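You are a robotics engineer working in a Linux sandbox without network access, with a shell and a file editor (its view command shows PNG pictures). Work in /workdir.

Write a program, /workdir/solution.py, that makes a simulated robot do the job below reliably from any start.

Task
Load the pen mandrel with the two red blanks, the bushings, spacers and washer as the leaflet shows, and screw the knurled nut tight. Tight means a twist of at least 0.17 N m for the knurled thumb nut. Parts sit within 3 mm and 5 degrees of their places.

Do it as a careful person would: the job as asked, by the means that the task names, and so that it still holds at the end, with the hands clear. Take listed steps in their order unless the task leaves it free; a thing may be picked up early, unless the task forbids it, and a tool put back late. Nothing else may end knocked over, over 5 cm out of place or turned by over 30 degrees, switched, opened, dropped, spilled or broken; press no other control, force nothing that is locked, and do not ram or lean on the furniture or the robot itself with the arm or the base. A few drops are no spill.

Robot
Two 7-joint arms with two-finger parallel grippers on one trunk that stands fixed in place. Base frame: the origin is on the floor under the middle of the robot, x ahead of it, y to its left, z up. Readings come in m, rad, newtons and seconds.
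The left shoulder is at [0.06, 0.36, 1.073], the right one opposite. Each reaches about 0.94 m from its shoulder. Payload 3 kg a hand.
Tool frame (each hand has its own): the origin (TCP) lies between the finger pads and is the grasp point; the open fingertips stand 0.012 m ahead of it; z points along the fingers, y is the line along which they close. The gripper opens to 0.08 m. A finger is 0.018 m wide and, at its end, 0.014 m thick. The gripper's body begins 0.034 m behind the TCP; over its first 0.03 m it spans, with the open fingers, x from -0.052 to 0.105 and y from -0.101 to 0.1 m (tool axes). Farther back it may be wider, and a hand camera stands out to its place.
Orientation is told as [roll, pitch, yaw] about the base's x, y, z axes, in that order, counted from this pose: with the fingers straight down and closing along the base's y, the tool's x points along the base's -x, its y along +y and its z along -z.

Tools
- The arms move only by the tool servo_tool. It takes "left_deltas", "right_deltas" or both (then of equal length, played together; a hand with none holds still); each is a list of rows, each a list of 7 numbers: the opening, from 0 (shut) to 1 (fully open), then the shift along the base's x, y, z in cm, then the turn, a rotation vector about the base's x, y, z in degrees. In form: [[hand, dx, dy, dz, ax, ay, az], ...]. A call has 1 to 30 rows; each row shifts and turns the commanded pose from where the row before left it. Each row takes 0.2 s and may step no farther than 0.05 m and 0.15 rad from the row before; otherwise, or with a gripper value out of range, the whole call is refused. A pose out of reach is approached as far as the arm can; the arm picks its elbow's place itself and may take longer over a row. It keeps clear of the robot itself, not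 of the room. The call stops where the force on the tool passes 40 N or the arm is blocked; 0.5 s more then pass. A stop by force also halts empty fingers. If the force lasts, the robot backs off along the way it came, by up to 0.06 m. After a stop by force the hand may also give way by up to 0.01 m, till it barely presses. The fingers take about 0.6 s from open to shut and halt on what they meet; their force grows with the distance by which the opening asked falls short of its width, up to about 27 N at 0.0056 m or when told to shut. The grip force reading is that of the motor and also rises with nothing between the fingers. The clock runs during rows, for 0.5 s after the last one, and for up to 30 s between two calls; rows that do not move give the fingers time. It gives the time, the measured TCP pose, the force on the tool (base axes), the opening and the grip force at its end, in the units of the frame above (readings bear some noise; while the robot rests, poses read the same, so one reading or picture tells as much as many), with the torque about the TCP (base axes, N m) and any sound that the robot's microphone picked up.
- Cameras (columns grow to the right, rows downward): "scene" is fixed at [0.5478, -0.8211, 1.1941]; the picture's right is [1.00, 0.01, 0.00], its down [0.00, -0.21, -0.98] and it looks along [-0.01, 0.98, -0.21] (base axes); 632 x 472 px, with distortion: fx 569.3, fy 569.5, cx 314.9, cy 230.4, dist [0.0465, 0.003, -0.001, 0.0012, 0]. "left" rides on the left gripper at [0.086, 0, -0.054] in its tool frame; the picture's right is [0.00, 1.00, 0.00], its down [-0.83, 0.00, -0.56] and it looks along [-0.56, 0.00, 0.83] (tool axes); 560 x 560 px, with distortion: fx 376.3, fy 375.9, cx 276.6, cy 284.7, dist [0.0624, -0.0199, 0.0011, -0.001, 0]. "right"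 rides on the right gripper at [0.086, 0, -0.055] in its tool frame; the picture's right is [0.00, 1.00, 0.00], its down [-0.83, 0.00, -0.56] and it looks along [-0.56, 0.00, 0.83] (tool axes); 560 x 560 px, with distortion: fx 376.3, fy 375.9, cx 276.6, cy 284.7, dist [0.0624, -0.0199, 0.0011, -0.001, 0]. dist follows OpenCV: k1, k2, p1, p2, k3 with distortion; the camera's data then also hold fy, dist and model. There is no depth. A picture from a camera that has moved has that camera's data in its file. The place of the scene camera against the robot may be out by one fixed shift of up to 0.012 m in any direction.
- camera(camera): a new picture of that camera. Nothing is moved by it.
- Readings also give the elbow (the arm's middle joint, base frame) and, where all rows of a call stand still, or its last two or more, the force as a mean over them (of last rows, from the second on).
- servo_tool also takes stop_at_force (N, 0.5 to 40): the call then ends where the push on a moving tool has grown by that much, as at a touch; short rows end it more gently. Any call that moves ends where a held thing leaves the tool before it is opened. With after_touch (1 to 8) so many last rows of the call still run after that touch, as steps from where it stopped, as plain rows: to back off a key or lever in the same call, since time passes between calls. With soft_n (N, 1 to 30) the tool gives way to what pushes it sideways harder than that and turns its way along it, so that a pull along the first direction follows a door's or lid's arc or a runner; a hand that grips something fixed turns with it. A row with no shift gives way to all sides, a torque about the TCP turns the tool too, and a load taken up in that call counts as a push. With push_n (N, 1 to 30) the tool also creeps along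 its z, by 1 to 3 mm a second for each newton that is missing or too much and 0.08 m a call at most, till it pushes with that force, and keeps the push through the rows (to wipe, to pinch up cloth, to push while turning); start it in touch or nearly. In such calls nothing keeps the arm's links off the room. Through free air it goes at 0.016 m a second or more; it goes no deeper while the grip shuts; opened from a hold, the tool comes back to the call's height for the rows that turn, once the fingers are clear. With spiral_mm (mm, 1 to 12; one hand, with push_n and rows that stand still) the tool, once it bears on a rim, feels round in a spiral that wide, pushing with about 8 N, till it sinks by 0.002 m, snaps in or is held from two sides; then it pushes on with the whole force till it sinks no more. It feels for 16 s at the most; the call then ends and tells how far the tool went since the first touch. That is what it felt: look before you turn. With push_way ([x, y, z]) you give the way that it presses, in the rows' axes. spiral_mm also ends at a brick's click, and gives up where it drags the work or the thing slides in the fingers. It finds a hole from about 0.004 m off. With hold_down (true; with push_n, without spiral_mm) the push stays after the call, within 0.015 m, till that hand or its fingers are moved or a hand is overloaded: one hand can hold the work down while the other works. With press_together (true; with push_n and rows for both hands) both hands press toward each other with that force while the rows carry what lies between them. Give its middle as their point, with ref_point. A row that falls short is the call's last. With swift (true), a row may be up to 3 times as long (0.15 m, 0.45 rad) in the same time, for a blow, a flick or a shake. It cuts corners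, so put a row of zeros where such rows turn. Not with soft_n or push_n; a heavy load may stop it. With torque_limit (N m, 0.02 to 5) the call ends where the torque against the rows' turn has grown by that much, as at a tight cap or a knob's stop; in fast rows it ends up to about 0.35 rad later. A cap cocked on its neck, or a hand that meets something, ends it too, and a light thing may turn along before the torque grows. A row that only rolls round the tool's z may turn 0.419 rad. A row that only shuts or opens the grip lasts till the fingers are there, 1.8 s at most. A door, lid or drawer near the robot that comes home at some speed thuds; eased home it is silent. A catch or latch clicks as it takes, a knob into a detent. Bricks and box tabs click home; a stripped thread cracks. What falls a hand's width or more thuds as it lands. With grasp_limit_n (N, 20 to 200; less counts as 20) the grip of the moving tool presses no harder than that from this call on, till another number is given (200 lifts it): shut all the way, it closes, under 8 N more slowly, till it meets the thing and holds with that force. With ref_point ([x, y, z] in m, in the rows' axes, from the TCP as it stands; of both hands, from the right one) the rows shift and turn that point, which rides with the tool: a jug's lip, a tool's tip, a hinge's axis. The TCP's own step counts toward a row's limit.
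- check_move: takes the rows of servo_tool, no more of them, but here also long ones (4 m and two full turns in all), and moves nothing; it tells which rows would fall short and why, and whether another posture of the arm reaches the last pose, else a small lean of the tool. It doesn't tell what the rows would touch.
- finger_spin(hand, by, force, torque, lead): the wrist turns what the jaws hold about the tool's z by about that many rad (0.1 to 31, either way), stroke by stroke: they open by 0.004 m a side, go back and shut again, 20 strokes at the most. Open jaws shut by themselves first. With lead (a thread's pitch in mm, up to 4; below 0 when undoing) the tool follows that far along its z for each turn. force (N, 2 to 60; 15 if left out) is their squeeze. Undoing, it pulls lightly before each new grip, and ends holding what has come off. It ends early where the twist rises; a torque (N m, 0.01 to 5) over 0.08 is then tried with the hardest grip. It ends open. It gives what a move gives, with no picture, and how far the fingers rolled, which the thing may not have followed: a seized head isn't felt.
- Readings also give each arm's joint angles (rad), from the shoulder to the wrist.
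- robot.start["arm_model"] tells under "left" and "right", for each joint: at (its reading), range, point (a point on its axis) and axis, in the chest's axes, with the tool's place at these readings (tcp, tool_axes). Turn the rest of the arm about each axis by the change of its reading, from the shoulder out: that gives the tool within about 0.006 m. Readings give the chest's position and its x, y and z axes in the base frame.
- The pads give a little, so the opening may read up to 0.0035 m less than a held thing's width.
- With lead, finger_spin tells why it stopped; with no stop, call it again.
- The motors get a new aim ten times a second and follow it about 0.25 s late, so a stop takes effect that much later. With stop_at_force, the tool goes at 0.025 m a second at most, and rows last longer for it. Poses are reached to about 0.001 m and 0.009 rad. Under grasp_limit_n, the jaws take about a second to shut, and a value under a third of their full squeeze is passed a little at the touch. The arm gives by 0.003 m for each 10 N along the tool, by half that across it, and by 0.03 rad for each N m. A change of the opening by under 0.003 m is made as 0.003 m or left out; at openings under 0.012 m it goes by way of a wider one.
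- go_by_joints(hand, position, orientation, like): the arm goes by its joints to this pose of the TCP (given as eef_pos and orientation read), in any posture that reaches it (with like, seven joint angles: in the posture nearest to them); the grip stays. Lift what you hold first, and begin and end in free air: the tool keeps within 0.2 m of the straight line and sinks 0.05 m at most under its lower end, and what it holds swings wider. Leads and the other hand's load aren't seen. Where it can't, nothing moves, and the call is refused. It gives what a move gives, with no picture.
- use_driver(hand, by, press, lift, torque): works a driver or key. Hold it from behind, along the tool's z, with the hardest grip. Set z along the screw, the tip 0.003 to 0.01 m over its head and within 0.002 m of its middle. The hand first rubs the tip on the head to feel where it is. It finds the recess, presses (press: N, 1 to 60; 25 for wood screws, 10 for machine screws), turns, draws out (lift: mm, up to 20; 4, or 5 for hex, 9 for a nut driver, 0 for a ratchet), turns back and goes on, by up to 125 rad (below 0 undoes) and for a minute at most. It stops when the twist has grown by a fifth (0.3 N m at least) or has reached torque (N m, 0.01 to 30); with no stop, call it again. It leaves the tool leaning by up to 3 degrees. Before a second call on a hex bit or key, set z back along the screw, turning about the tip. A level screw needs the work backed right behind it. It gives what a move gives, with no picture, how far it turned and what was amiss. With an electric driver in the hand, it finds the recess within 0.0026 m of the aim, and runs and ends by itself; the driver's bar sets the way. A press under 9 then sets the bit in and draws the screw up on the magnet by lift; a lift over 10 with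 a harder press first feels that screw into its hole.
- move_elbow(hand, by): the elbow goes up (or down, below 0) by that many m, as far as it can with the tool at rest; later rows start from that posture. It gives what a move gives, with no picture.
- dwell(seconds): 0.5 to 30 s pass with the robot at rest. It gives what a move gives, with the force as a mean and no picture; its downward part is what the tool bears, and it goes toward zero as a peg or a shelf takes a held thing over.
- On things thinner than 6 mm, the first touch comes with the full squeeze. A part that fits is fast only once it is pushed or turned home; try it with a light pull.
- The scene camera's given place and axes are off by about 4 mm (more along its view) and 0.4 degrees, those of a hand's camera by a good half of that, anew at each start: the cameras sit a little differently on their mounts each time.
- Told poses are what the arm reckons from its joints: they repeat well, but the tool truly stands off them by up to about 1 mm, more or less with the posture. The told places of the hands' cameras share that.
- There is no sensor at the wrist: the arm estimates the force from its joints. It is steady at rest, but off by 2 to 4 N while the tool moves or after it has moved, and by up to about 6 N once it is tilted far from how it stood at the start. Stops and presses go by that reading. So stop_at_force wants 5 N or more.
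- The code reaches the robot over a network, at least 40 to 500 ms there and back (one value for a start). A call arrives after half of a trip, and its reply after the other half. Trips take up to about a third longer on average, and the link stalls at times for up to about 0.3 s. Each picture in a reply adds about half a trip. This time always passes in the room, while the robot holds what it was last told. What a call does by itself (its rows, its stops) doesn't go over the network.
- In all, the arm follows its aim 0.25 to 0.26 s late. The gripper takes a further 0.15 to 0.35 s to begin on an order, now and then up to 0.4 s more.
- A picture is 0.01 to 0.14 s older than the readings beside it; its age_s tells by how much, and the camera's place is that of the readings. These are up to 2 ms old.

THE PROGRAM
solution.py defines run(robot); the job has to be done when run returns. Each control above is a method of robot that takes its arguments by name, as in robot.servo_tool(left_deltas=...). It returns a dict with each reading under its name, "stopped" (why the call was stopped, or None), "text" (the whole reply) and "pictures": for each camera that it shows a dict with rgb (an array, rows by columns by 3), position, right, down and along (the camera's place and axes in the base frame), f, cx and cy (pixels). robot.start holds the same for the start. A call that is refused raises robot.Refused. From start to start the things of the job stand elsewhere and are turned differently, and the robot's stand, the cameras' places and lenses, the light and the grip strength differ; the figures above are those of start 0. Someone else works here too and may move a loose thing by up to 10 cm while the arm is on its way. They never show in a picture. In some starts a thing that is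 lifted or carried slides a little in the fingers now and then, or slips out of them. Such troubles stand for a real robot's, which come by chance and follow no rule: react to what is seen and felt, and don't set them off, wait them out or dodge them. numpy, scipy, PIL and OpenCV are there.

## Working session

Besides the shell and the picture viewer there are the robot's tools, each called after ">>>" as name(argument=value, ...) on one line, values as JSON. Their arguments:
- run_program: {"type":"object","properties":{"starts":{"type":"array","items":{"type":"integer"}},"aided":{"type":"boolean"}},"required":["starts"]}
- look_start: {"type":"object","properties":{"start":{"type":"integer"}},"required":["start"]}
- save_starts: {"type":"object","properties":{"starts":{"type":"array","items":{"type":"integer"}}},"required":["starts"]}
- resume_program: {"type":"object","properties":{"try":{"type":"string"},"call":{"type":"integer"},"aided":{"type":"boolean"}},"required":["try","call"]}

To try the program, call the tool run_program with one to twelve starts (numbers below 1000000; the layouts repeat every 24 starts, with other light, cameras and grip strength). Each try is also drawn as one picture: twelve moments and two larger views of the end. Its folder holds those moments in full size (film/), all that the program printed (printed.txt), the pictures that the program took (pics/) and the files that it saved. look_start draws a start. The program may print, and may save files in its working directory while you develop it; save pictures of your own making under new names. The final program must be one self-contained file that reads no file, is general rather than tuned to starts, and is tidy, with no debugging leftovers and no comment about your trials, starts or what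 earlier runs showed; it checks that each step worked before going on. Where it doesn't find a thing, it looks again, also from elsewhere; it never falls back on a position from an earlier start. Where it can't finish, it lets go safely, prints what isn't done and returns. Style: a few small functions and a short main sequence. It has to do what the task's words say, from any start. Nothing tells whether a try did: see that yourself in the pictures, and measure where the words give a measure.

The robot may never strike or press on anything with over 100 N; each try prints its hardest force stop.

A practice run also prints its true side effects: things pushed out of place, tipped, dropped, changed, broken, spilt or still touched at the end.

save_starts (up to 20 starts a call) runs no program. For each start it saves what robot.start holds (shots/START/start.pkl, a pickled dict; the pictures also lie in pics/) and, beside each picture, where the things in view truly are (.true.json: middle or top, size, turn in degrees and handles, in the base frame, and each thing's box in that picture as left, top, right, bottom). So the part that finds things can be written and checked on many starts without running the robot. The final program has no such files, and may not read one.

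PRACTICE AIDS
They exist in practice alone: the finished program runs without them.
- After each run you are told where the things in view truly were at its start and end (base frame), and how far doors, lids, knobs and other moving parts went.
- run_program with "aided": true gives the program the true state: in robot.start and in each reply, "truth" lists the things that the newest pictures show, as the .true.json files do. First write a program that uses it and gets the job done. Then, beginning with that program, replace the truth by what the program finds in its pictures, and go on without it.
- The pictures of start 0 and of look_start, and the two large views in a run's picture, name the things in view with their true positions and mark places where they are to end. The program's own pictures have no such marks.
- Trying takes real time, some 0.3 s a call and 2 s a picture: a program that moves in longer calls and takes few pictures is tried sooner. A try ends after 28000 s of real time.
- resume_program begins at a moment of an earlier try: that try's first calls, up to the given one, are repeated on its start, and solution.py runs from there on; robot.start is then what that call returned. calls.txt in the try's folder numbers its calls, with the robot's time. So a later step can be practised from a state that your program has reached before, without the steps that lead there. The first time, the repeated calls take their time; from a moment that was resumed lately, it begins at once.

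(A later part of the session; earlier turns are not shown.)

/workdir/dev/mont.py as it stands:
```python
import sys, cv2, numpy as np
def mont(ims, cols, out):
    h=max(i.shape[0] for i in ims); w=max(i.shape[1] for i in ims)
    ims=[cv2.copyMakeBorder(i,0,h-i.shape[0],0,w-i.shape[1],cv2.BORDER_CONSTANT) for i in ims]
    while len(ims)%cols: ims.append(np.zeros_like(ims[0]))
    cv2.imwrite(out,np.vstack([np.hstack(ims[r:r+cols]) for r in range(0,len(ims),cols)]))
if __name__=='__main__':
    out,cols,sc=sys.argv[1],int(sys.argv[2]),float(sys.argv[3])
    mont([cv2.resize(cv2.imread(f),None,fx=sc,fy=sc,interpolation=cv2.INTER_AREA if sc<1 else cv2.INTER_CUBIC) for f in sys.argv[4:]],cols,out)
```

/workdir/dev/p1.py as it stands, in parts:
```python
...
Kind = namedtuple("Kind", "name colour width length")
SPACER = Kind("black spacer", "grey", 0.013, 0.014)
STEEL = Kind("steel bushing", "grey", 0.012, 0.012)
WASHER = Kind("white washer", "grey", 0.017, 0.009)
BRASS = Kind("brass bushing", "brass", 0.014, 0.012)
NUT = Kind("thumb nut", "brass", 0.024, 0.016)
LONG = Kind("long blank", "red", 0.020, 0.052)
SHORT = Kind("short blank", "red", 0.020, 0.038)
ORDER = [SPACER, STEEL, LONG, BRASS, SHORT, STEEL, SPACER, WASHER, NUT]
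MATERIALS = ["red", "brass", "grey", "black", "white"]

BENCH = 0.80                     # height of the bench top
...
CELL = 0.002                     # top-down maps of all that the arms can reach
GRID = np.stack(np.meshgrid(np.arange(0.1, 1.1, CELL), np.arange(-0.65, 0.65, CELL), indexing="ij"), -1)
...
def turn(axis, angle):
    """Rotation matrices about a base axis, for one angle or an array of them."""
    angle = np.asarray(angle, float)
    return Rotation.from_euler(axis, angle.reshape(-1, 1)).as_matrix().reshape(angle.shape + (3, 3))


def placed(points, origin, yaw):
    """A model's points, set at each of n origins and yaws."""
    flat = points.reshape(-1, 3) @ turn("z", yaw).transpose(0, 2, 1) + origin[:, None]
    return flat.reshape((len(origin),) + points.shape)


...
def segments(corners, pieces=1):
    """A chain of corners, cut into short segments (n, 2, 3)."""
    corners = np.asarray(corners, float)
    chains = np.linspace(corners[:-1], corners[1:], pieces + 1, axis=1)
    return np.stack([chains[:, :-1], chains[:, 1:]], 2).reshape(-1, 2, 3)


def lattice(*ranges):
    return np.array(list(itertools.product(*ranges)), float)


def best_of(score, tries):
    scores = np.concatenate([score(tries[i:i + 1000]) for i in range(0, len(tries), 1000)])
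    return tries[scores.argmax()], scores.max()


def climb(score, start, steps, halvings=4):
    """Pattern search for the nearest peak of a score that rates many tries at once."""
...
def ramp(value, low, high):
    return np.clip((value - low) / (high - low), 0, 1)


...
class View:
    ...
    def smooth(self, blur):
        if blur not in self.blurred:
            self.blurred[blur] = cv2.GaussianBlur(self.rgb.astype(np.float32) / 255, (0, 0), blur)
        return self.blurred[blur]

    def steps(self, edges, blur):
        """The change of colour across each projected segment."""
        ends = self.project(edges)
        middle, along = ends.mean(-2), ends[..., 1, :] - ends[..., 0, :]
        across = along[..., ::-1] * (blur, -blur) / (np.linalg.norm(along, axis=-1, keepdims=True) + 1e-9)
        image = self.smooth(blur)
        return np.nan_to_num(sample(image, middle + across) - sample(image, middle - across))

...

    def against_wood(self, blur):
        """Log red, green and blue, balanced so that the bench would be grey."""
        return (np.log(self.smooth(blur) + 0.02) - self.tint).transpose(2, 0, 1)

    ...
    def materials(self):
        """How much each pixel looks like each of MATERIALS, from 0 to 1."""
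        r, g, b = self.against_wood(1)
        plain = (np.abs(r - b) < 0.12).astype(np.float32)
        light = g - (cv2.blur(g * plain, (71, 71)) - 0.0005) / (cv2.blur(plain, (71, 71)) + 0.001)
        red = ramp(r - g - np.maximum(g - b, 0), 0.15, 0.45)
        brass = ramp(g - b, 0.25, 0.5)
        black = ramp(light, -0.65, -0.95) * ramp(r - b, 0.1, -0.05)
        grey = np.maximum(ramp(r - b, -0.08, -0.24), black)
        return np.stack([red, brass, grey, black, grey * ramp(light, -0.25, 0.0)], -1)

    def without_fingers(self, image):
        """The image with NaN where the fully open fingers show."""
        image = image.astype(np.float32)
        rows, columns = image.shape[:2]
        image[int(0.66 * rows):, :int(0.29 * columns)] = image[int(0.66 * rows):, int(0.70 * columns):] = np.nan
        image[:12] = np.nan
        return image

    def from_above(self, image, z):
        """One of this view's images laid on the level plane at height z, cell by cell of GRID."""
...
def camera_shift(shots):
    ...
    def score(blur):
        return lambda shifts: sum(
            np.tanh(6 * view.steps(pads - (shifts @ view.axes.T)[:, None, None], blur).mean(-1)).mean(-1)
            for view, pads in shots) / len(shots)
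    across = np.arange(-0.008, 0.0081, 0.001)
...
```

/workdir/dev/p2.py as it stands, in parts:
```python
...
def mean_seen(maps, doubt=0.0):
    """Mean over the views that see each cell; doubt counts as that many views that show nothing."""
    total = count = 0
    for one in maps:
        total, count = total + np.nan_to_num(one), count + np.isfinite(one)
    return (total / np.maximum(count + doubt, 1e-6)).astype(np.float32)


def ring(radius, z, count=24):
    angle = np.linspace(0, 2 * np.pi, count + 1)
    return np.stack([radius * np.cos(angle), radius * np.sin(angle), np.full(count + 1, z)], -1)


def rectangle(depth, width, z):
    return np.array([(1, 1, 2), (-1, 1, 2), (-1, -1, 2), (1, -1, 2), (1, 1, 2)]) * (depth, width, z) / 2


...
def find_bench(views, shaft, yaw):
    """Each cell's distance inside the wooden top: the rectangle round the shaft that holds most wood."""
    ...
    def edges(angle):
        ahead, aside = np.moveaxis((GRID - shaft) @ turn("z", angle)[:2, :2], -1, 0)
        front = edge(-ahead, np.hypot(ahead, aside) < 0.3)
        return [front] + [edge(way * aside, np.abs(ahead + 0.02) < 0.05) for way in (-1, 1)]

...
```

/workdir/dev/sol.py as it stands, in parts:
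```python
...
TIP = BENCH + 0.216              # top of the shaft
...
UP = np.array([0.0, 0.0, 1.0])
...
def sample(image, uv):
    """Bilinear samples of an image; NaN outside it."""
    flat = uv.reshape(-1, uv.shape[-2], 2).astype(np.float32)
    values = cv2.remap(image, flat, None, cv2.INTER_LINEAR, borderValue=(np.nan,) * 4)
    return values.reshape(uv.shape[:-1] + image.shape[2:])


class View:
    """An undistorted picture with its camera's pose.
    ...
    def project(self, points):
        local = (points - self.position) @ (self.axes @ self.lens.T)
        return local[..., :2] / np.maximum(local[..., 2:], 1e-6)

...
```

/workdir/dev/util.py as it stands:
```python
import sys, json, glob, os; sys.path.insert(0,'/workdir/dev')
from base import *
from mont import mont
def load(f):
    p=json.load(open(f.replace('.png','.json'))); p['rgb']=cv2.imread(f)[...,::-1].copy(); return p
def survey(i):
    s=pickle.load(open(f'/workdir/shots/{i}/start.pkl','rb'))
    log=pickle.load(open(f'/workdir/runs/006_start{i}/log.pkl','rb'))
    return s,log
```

>>> run_program(starts=[3,6], aided=true)

```text
start 3: the program ran to its end; ended at 34 s after 20 calls; force stops 0; side effects: none; picture: runs/007_start3/film.png
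truly, at the start (base frame, m): black spacer middle [0.774, -0.212, 0.807], turned 30.0 degrees; steel bushing middle [0.682, 0.255, 0.806], turned 84.0 degrees; long drilled blank middle [0.685, 0.199, 0.826], turned 144.0 degrees; brass bushing middle [0.764, -0.151, 0.806], turned 68.0 degrees; short drilled blank middle [0.741, -0.003, 0.819], turned 75.0 degrees; steel bushing middle [0.697, 0.005, 0.806], turned 129.0 degrees; black spacer middle [0.736, 0.209, 0.807], turned 94.0 degrees; thick white washer middle [0.683, 0.043, 0.804], turned 136.0 degrees; knurled thumb nut middle [0.719, -0.198, 0.808], turned 90.0 degrees
truly, at the end (base frame, m): black spacer middle [0.774, -0.212, 0.807], turned 30.0 degrees; steel bushing middle [0.682, 0.255, 0.806], turned 84.0 degrees; long drilled blank middle [0.685, 0.199, 0.826], turned 144.0 degrees; brass bushing middle [0.764, -0.151, 0.806], turned 68.0 degrees; short drilled blank middle [0.741, -0.003, 0.819], turned 75.0 degrees; steel bushing middle [0.697, 0.005, 0.806], turned 129.0 degrees; black spacer middle [0.736, 0.209, 0.807], turned 94.0 degrees; thick white washer middle [0.683, 0.043, 0.804], turned 136.0 degrees; knurled thumb nut middle [0.719, -0.198, 0.808], turned 90.0 degrees; long hex key middle [0.63, -0.35, 0.803], turned -91.0 degrees; mandrel leaflet middle [0.93, -0.015, 0.923], turned -87.0 degrees; start button middle [0.743, -0.52, 0.886], slid to -0.0 (shut 0.0, open 0.004); stop button middle [0.743, -0.559, 0.886], slid to -0.0 (shut 0.0, open 0.004); direction switch middle [0.742, -0.538, 0.84], turned to 0.0 degrees (shut 0.0, open 80.0); speed dial middle [0.736, -0.625, 0.885], turned to 60.0 degrees (shut 0.0, open 270.0)
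truly, parts that move: start button slides from 0 (shut) to 4 (open) mm: -0 at the start, -0 to -0 on the way, -0 at the end; stop button slides from 0 (shut) to 4 (open) mm: -0 at the start, -0 to -0 on the way, -0 at the end; direction switch turns from 0 (shut) to 80 (open) degrees: 0 at the start, 0 to 0 on the way, 0 at the end; speed dial turns from 0 (shut) to 270 (open) degrees: 60 at the start, 60 to 60 on the way, 60 at the end

start 6: the program ran to its end; ended at 33 s after 20 calls; force stops 0; side effects: none; picture: runs/007_start6/film.png
truly, at the start (base frame, m): black spacer middle [0.806, -0.267, 0.807], turned -76.0 degrees; steel bushing middle [0.584, 0.26, 0.806], turned -174.0 degrees; long drilled blank middle [0.574, 0.087, 0.826], turned 10.0 degrees; brass bushing middle [0.751, -0.134, 0.806], turned -138.0 degrees; short drilled blank middle [0.448, 0.129, 0.819], turned -172.0 degrees; steel bushing middle [0.521, 0.066, 0.806], turned 43.0 degrees; black spacer middle [0.802, -0.102, 0.807], turned 40.0 degrees; thick white washer middle [0.74, -0.19, 0.804], turned 13.0 degrees; knurled thumb nut middle [0.65, -0.126, 0.808], turned -52.0 degrees
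truly, at the end (base frame, m): black spacer middle [0.806, -0.267, 0.807], turned -76.0 degrees; steel bushing middle [0.584, 0.26, 0.806], turned -174.0 degrees; long drilled blank middle [0.574, 0.087, 0.826], turned 10.0 degrees; brass bushing middle [0.751, -0.134, 0.806], turned -138.0 degrees; short drilled blank middle [0.448, 0.129, 0.819], turned -172.0 degrees; steel bushing middle [0.521, 0.066, 0.806], turned 43.0 degrees; black spacer middle [0.802, -0.102, 0.807], turned 40.0 degrees; thick white washer middle [0.74, -0.19, 0.804], turned 13.0 degrees; knurled thumb nut middle [0.65, -0.126, 0.808], turned -52.0 degrees; mandrel leaflet middle [0.874, 0.022, 0.923], turned -46.0 degrees
```

```bash
cd /workdir; python3 - <<'EOF'
import sys,time,pickle,json; sys.path.insert(0,'dev')
import util as U
exec(open('dev/sol.py').read())
def plane(l,e1,e2,o,r1,r2,sc=1600):
    v=View(l[4]); a=np.arange(r1[0],r1[1],1/sc); b=np.arange(r2[1],r2[0],-1/sc)
    P=o+a[None,:,None]*e1+b[:,None,None]*e2
    im=np.nan_to_num(sample(v.rgb.astype(np.float32),v.project(P))).astype(np.uint8)[...,::-1].copy()
    for x in np.arange(-.4,.4,.02):
        for y in np.arange(-.4,.4,.02):
            big=abs(x/.1-round(x/.1))<.01 or abs(y/.1-round(y/.1))<.01
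            cv2.circle(im,(int((x-r1[0])*sc),int((r2[1]-y)*sc)),2 if big else 1,(0,0,255) if abs(x)<.001 or abs(y)<.001 else (0,200,0),-1)
    return im
log=pickle.load(open('runs/007_start3/log.pkl','rb')); log6=pickle.load(open('runs/007_start6/log.pkl','rb'))
ims=[]
for k in (0,4):
    l=log[k]; sh=np.array([.06,.36 if l[0]=='left' else -.36,0]); d=(l[1]-sh)*(1,1,0); d/=np.linalg.norm(d)
    ims.append(plane(l,-np.cross(UP,d),d,l[1]+.207*UP,(-.18,.18),(-.3,.1)))
    print(View(l[4]).position-l[1])
l=log[1]; ims.append(plane(l,l[2][:,0],UP,l[1],(-.12,.24),(-.04,.36)))
l=log[3]; ims.append(plane(l,l[2][:,1],UP,l[1],(-.18,.18),(-.04,.36)))
l=log[5]; ims.append(plane(l,l[2][:,0],UP,l[1],(-.12,.24),(-.04,.36)))
l=log6[2]; ims.append(plane(l,l[2][:,1],UP,l[1],(-.14,.22),(-.04,.36)))
U.mont(ims,3,'tmp/m.png')
EOF
```

```text
[-0.2119 -0.0248  0.7994]
[-0.2127 -0.1048  0.7995]
```

View /workdir/tmp/m.png

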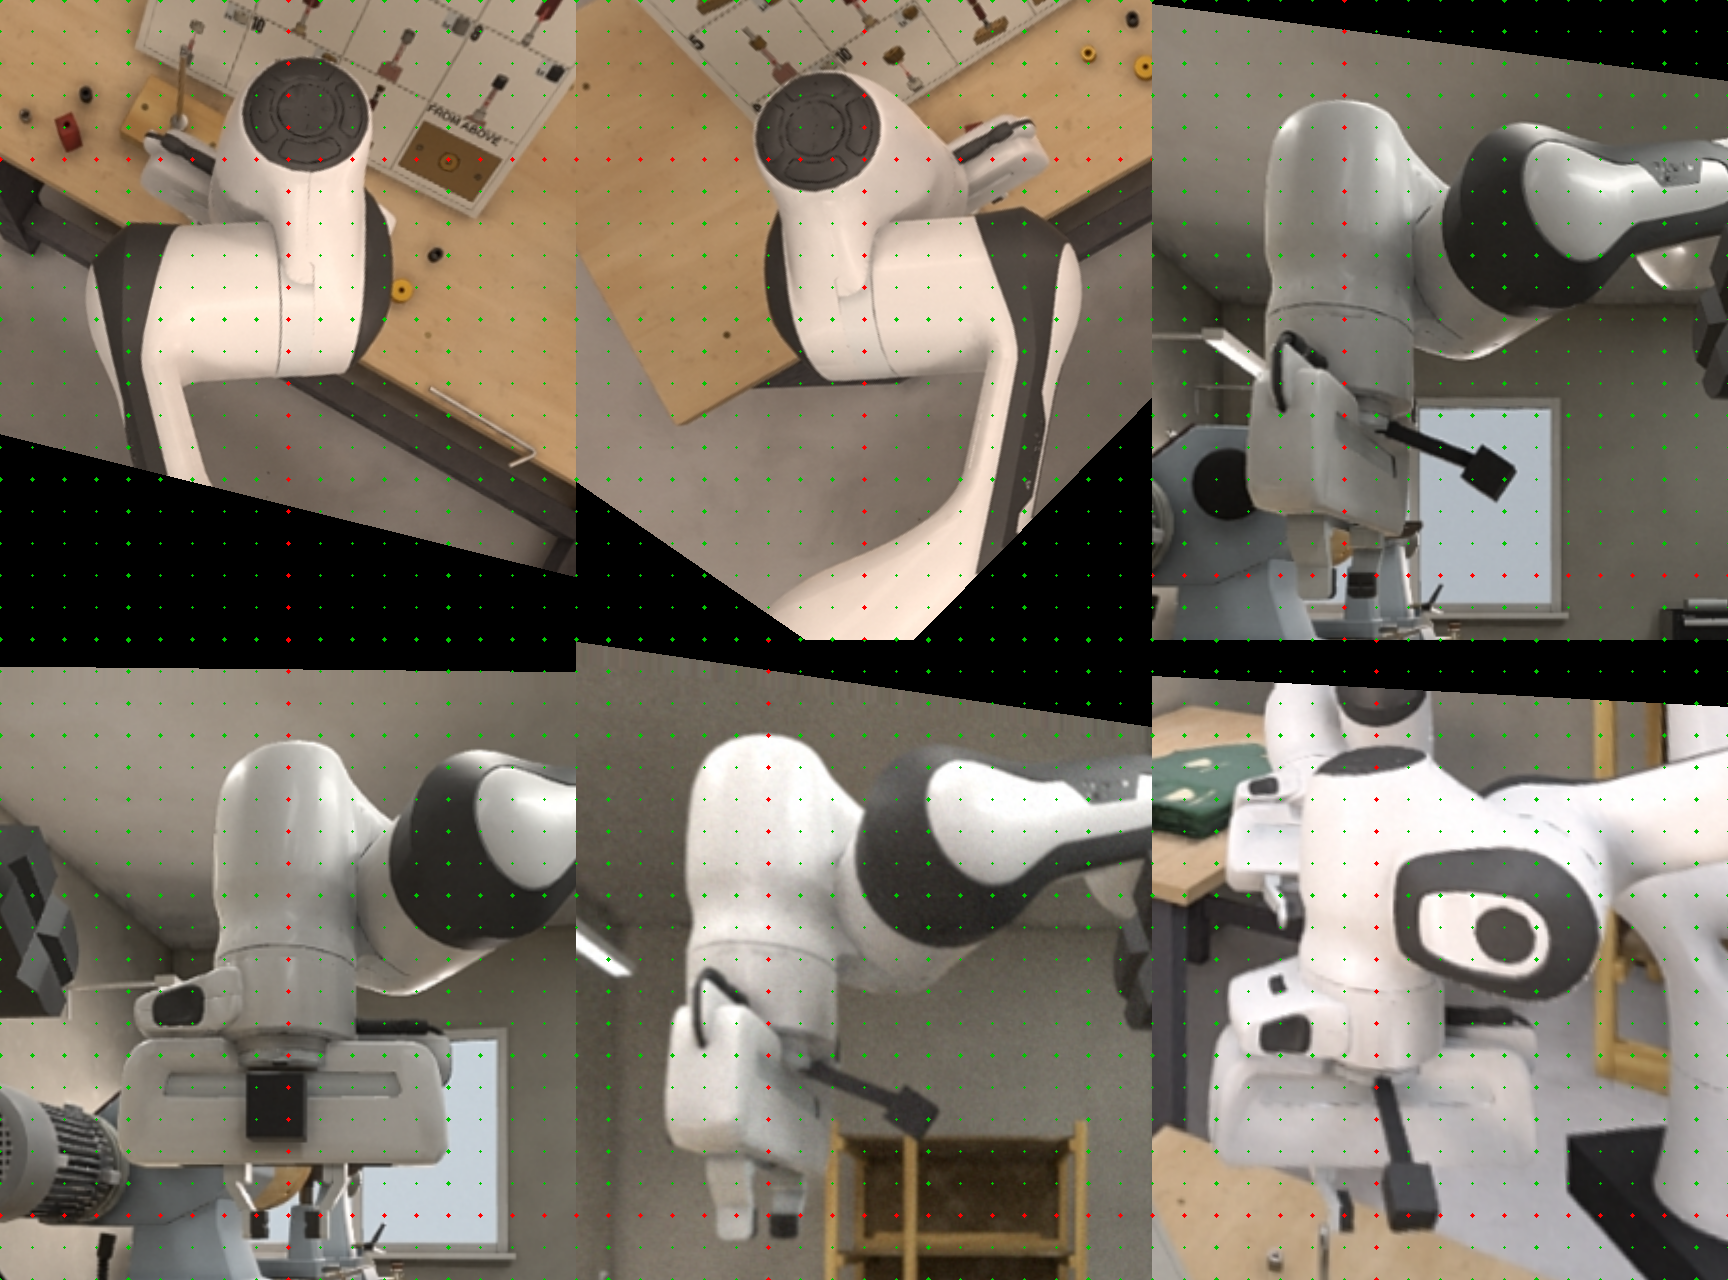

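```bash
cd /workdir
cat > dev/p3.py <<'EOF'


# ---------------------------------------------------------------- the loose parts

class Part(namedtuple("Part", "kind pose lean")):
    """pose is the middle's x, y, z and the yaw; lean is 0 upright, LYING on its side, pi upside down."""

    def rims(self):
        """The edges round the part from its top down, before the yaw."""
        radius, half = self.kind.width / 2, self.kind.length / 2
        if self.kind.colour == "red":
            rims = [rectangle(2 * radius, 2 * radius, z) for z in (half, -half)]
        elif self.kind is NUT:
            rims = [ring(radius, half), ring(radius, half - 0.0105), ring(0.008, -half)]
        else:
            rims = [ring(radius, half), ring(radius, -half)]
        return np.array(rims) @ turn("y", self.lean).T

    def in_world(self, points):
        return placed(points, self.pose[None, :3], self.pose[3:])[0]

    def outline(self, view):
        """The silhouette in this view, and the rim and bore of the end that faces the camera."""
        rims, tip = self.rims(), turn("y", self.lean)
        sees_top = (view.position - self.pose[:3]) @ turn("z", self.pose[3]) @ tip @ UP > 0
        face = rims[0 if sees_top else -1]
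        bore = ring(0.0035, self.kind.length * (0.5 if sees_top else -0.5)) @ tip.T
        mirrors_bench = self.kind is STEEL and not self.lean
        edge = silhouette(face if mirrors_bench else np.concatenate(rims), self.pose, view)
        return edge, np.concatenate([segments(face, 24 // (len(face) - 1)), segments(bore)])


def resting(kind, xy, yaw, lean, floor):
    part = Part(kind, np.array([*xy, 0, yaw]), lean)
    part.pose[2] = floor - part.rims()[..., 2].min()
    return part


def silhouette(corners, pose, view, count=48):
    """The outline of a convex body as this view sees it, in segments of even length."""
    uv = view.project(placed(corners, pose[None, :3], pose[3:])[0]).astype(np.float32)
    order = cv2.convexHull(uv, returnPoints=False).ravel()
    order = np.append(order, order[0])
    run = np.append(0, np.cumsum(np.linalg.norm(np.diff(uv[order], axis=0), axis=1)))
    return segments(np.stack([np.interp(np.linspace(0, run[-1], count + 1), run, c) for c in corners[order].T], -1))


def part_score(part, views, margin):
    """Rates poses near this one: the part's own colour inside its silhouette only, and contrast along its edges."""
    outlines = [part.outline(view) for view in views]
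    shades = [view.material(part.kind.colour) for view in views]

    def score(tries):
        total = 0
        for view, shade, (edge, detail) in zip(views, shades, outlines):
            pixels = max(1.0, margin * view.lens[0, 0] / np.linalg.norm(part.pose[:3] - view.position))
            edge, detail = (placed(e, tries[:, :3], tries[:, 3]) for e in (edge, detail))
            filled = -np.mean([view.steps(edge, shade, pixels * k).mean(-1) for k in (0.5, 1, 1.5)], 0)
            sharp = view.contrast(edge, 1).mean(-1) + view.contrast(detail, 1).mean(-1)
            total += filled + sharp * (0.3 if margin > 0.001 else 3)
        return total / len(views)
    return score


def fit_part(part, views, search=0.006):
    """The part as it stands in these views near its given place, and how well it fits (1 is good)."""
    turns = 0.1 if part.kind.colour == "red" or part.lean == LYING else 0
    near = np.arange(-search, search + 1e-6, 0.002)
    pose, _ = best_of(part_score(part, views, 0.002), part.pose + lattice(near, near, [0], [0]))
    for margin, step in ((0.002, 0.001), (0.0007, 0.0003)):
        part = part._replace(pose=pose)
        pose, _ = climb(part_score(part, views, margin), pose, (step, step, 0, turns * step * 1000), 2)
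    part = part._replace(pose=pose)
    return part, part_score(part, views, 0.0015)(pose[None])[0]


def identify(kinds, xy, floor, views):
    """The best fit among these kinds, standing or lying, for what shows at xy."""
    guesses = []
    for kind in kinds:
        standing = range(0, 90, 30) if kind.colour == "red" else [0]
        guesses += [resting(kind, xy, yaw, 0, floor) for yaw in np.radians(standing)]
        guesses += [resting(kind, xy, yaw, LYING, floor) for yaw in np.radians(range(0, 360 if kind is NUT else 180, 30))]
        guesses += [resting(kind, xy, 0, np.pi, floor)] * (kind is NUT)
    return max((fit_part(guess, views, 0.004) for guess in guesses), key=lambda fit: fit[1])


def spots(shade, inner, outer, allowed):
    """Cells where a shade fills the inner band of radii and not the outer one, best first."""
    radius = np.hypot(*np.mgrid[-10:11, -10:11]) * CELL
    bands = [((low <= radius) & (radius <= high)).astype(np.float32) for low, high in (inner, outer)]
    score = cv2.filter2D(shade, -1, bands[0] / bands[0].sum() - bands[1] / max(bands[1].sum(), 1))
    while (score * allowed).max() > 0.4:
        xy = GRID.reshape(-1, 2)[(score * allowed).argmax()]
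        score[np.linalg.norm(GRID - xy, axis=-1) < 0.012] = 0
        yield xy


def find_parts(views, floor, allowed):
    """All parts that rest at this height within the allowed cells."""
    searches = [((LONG, SHORT), (0, 0.011), (1, 1)), ((NUT,), (0.006, 0.011), (0.016, 0.020)),
                ((BRASS,), (0, 0.006), (0.011, 0.015)), ((WASHER,), (0.003, 0.008), (0.012, 0.016)),
                ((SPACER,), (0, 0.006), (0.011, 0.015)), ((STEEL,), (0, 0.005), (0.009, 0.013))]
    parts, allowed = [], allowed.copy()
    for kinds, inner, outer in searches:
        shade = mean_seen((view.from_above(view.without_fingers(view.material(kinds[0].colour)), floor + 0.01)
                           for view in views), 0.1)
        for xy in spots(shade * shade if kinds[0] is LONG else shade, inner, outer, allowed):
            point = np.array([*xy, floor + 0.01])
            near = sorted((v for v in views if v.sees(point)), key=lambda v: np.linalg.norm(v.position - point))
            part, fit = identify(kinds, xy, floor, near[:4]) if near else (None, 0)
            if fit > 0.5:
                parts.append((fit, part))
                cells = (part.in_world(part.rims())[..., :2].reshape(-1, 2) - GRID[0, 0]) / CELL
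                covered = cv2.fillConvexPoly(np.zeros(allowed.shape, np.uint8),
                                             cv2.convexHull(cells[:, ::-1].round().astype(np.int32)), 1)
                allowed &= cv2.dilate(covered, np.ones((5, 5))) == 0
    return parts
EOF
python3 - <<'EOF'
s=open('dev/p1.py').read()
s=s.replace('"black spacer", "grey"','"black spacer", "black"').replace('"white washer", "grey"','"white washer", "white"')
s=s.replace('''MATERIALS = ["red", "brass", "grey", "black", "white"]
''','''LYING = np.pi / 2
''')
a=s.index('    def steps('); b=s.index('    def against_wood')
s=s[:a]+'''    def steps(self, edges, image, pixels):
        """The change of an image across each projected segment."""
        ends = self.project(edges)
        middle, along = ends.mean(-2), ends[..., 1, :] - ends[..., 0, :]
        across = along[..., ::-1] * (pixels, -pixels) / (np.linalg.norm(along, axis=-1, keepdims=True) + 1e-9)
        return np.nan_to_num(sample(image, middle + across) - sample(image, middle - across))

    def contrast(self, edges, blur):
        return np.sqrt(np.linalg.norm(self.steps(edges, self.smooth(blur), blur), axis=-1))

    def darker_inside(self, edges, blur):
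        return np.tanh(6 * self.steps(edges, self.smooth(blur), blur).mean(-1)).mean(-1)

'''+s[b:]
s=s.replace('''        return lambda shifts: sum(
            np.tanh(6 * view.steps(pads - (shifts @ view.axes.T)[:, None, None], blur).mean(-1)).mean(-1)
            for view, pads in shots) / len(shots)''','''        return lambda shifts: sum(view.darker_inside(pads - (shifts @ view.axes.T)[:, None, None], blur)
                                  for view, pads in shots) / len(shots)''')
s=s.replace("each of MATERIALS","each of the parts' colours")
s=s.replace('''        return np.stack([red, brass, grey, black, grey * ramp(light, -0.25, 0.0)], -1)
''','''        return dict(red=red, brass=brass, grey=grey, black=black, white=grey * ramp(light, -0.25, 0.0))

    def material(self, colour):
        return self.materials[colour]

    def sees(self, point):
        return np.isfinite(sample(self.without_fingers(self.woody), self.project(point + ring(0.012, 0, 4)))).all()
''')
open('dev/p1.py','w').write(s)
EOF
cat dev/p1.py dev/p2.py dev/p3.py > dev/sol.py
cat > dev/t_parts.py <<'EOF'
import sys,time,pickle,json; sys.path.insert(0,'dev')
import util as U
exec(open('dev/sol.py').read())
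np.set_printoptions(linewidth=200,suppress=True)
from collections import defaultdict
R=pickle.load(open('tmp/fixed.pkl','rb')); F=defaultdict(list)
for i in range(12):
    s,log=U.survey(i); sh,p,lf=R[i]
    views=[View(l[4],*sh[l[0]]) for l in log]
    b=find_bench(views,p,lf[3])
    T=[t for t in json.load(open(f'shots/{i}/pics/000_scene.true.json'))['things'] if 'leaf' not in t['name']]
    loc=(GRID-lf[:2])@turn('z',lf[3])[:2,:2]
    free=(b>.004)&((loc[...,0]<-.004)|(np.abs(loc[...,1])>.215))&(loc[...,0]<.22)
    t0=time.time(); parts=find_parts(views,BENCH,free); print(i,len(parts),round(time.time()-t0,1))
    for fit,pt in parts:
        t=min(T,key=lambda t:np.linalg.norm(pt.pose[:2]-t['centre'][:2])); e=(pt.pose[:3]-t['centre'])*1000
        if np.linalg.norm(e)>5 or pt.lean or abs(t['size'][2]-pt.kind.length)+abs(t['size'][0]-pt.kind.width)>1e-4: print('  BAD',pt.kind.name,pt.pose.round(3),pt.lean,round(fit,2),t['name'],e.round(1))
        else: F[pt.kind.name].append([fit,np.linalg.norm(e),abs((np.degrees(pt.pose[3])-t['yaw']+45)%90-45)*(pt.kind.colour=='red')])
for k,v in F.items(): print(k.ljust(16),len(v),np.min(v,0).round(2),np.mean(v,0).round(2),np.max(v,0).round(2))
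EOF
python3 dev/t_parts.py
```

```text
0 13 12.6
  BAD white washer [ 0.886 -0.095  0.808  1.934] 1.5707963267948966 0.52 brass bushing [168.2  61.9   2.5]
  BAD white washer [ 0.887 -0.095  0.808  1.92 ] 1.5707963267948966 0.52 brass bushing [168.7  62.1   2.5]
  BAD steel bushing [ 0.886 -0.097  0.806  1.763] 1.5707963267948966 0.5 brass bushing [167.8  60.3   0. ]
  BAD steel bushing [ 0.886 -0.097  0.806  1.763] 1.5707963267948966 0.5 brass bushing [167.8  60.3   0. ]
1 9 11.0
2 9 16.3
3 10 15.5
  BAD steel bushing [ 0.64  -0.287  0.806  0.   ] 0 0.51 knurled thumb nut [-79.3 -89.3  -2. ]
4 12 14.9
  BAD white washer [ 1.001 -0.108  0.808  1.924] 1.5707963267948966 0.57 black spacer [149.6  -7.1   1.5]
  BAD white washer [ 0.952 -0.126  0.808  1.757] 1.5707963267948966 0.51 black spacer [100.5 -24.9   1.5]
  BAD white washer [ 0.951 -0.126  0.808  1.726] 1.5707963267948966 0.51 black spacer [100.3 -25.    1.5]
5 9 10.3
6 10 10.6
  BAD black spacer [ 1.087 -0.103  0.807  0.   ] 0 0.52 black spacer [284.9  -0.9   0. ]
7 9 9.9
8 9 16.4
  BAD white washer [ 0.792 -0.057  0.808  2.958] 1.5707963267948966 0.78 thick white washer [ 0.3 -0.9  4.5]
9 10 12.3
  BAD steel bushing [ 0.83  -0.108  0.806  1.747] 1.5707963267948966 0.54 knurled thumb nut [152.3   8.3  -2. ]
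10 10 14.8
  BAD black spacer [ 1.01  -0.155  0.806  0.247] 1.5707963267948966 0.99 black spacer [174.4 117.5  -0.5]
11 11 18.2
  BAD steel bushing [ 0.952 -0.086  0.806  1.73 ] 1.5707963267948966 0.51 black spacer [113.5  19.1  -1. ]
  BAD steel bushing [ 1.002 -0.066  0.806  1.889] 1.5707963267948966 0.57 black spacer [163.5  39.   -1. ]
long blank       12 [0.65 0.49 0.07] [0.81 1.08 1.22] [0.95 1.92 2.68]
short blank      12 [0.67 0.49 0.11] [0.81 1.15 1.38] [0.97 1.83 4.58]
thumb nut        12 [0.85 0.73 0.  ] [0.98 1.5  0.  ] [1.13 2.78 0.  ]
brass bushing    12 [0.82 0.72 0.  ] [0.94 1.49 0.  ] [1.09 2.36 0.  ]
white washer     11 [0.78 0.68 0.  ] [0.85 1.69 0.  ] [0.93 3.22 0.  ]
black spacer     24 [0.71 0.47 0.  ] [0.81 1.43 0.  ] [1.02 2.92 0.  ]
steel bushing    24 [0.64 0.46 0.  ] [0.82 1.05 0.  ] [0.93 1.95 0.  ]
```

```bash
cd /workdir; python3 - <<'EOF'
import sys,time,pickle,json; sys.path.insert(0,'dev')
import util as U
exec(open('dev/sol.py').read())
np.set_printoptions(linewidth=200,suppress=True)
R=pickle.load(open('tmp/fixed.pkl','rb')); sh,p,lf=R[0]
log=pickle.load(open('runs/004_start0/log.pkl','rb'))
ims=[]
for ids in ((1,2,3,4),(7,8,9,10)):
    views=[View(log[i][4],*sh[log[i][0]]) for i in ids]
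    best=[]
    for r0,r1,ch in itertools.product((.0016,.0019,.0022),(.0029,.00305,.0032),(.0015,.0022,.003)):
        body=np.concatenate([ring(r0,0),ring(r1,-ch),ring(r1,-.03)])
        pose=np.array([*p,TIP,0])
        for blur,st in ((3,.001),(1,.0003)):
            ed=[silhouette(body,pose,v,96) for v in views]
            pose,val=climb(lambda T:sum(v.darker_inside(placed(e,T[:,:3],T[:,3]),blur) for v,e in zip(views,ed))/4,pose,(st,st,st,0),3)
        best.append((val,r0,r1,ch,*pose[:3]))
    print(np.array(sorted(best)[-3:]).round(5))
    def sc(T):
        return np.array([sum(v.contrast(placed(segments(rectangle(t[4],t[5],0),16),t[None,:3],t[3:4]),1.5).mean() for v in views) for t in T])
    x,val=climb(sc,np.array([*pose[:2],.828,lf[3]-.03,.064,.1]),(.001,.001,.001,.01,.002,.002),2); print(x.round(4),np.degrees(x[3]),val/4)
    v=views[1]; im=v.rgb[...,::-1].copy(); im=cv2.resize(im,None,fx=2,fy=2,interpolation=cv2.INTER_CUBIC)
    for u in v.project(placed(segments(rectangle(x[4],x[5],0),16),x[None,:3],x[3:4])[0]).mean(1): cv2.circle(im,tuple((u*2+.5).round().astype(int)),1,(255,0,0),-1)
    ims.append(im[140:540,340:760])
U.mont(ims,2,'tmp/m.png')
EOF
```

```text
[[0.51787 0.0022  0.0029  0.0022  0.60075 0.03526 1.01692]
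 [0.51816 0.0019  0.0029  0.0015  0.60075 0.0353  1.01717]
 [0.51893 0.0022  0.0029  0.0015  0.60075 0.03526 1.01689]]
[0.6008 0.0347 0.8267 0.7928 0.0685 0.1095] 45.421689921911295 0.28259972
[[0.54943 0.0019  0.0029  0.0015  0.60108 0.03539 1.01665]
 [0.54973 0.0022  0.0029  0.0015  0.60111 0.03539 1.01643]
 [0.54986 0.0022  0.0029  0.0022  0.60108 0.03539 1.01648]]
[0.6014 0.0348 0.824  0.7853 0.0695 0.11  ] 44.99197157556318 0.30216956
```

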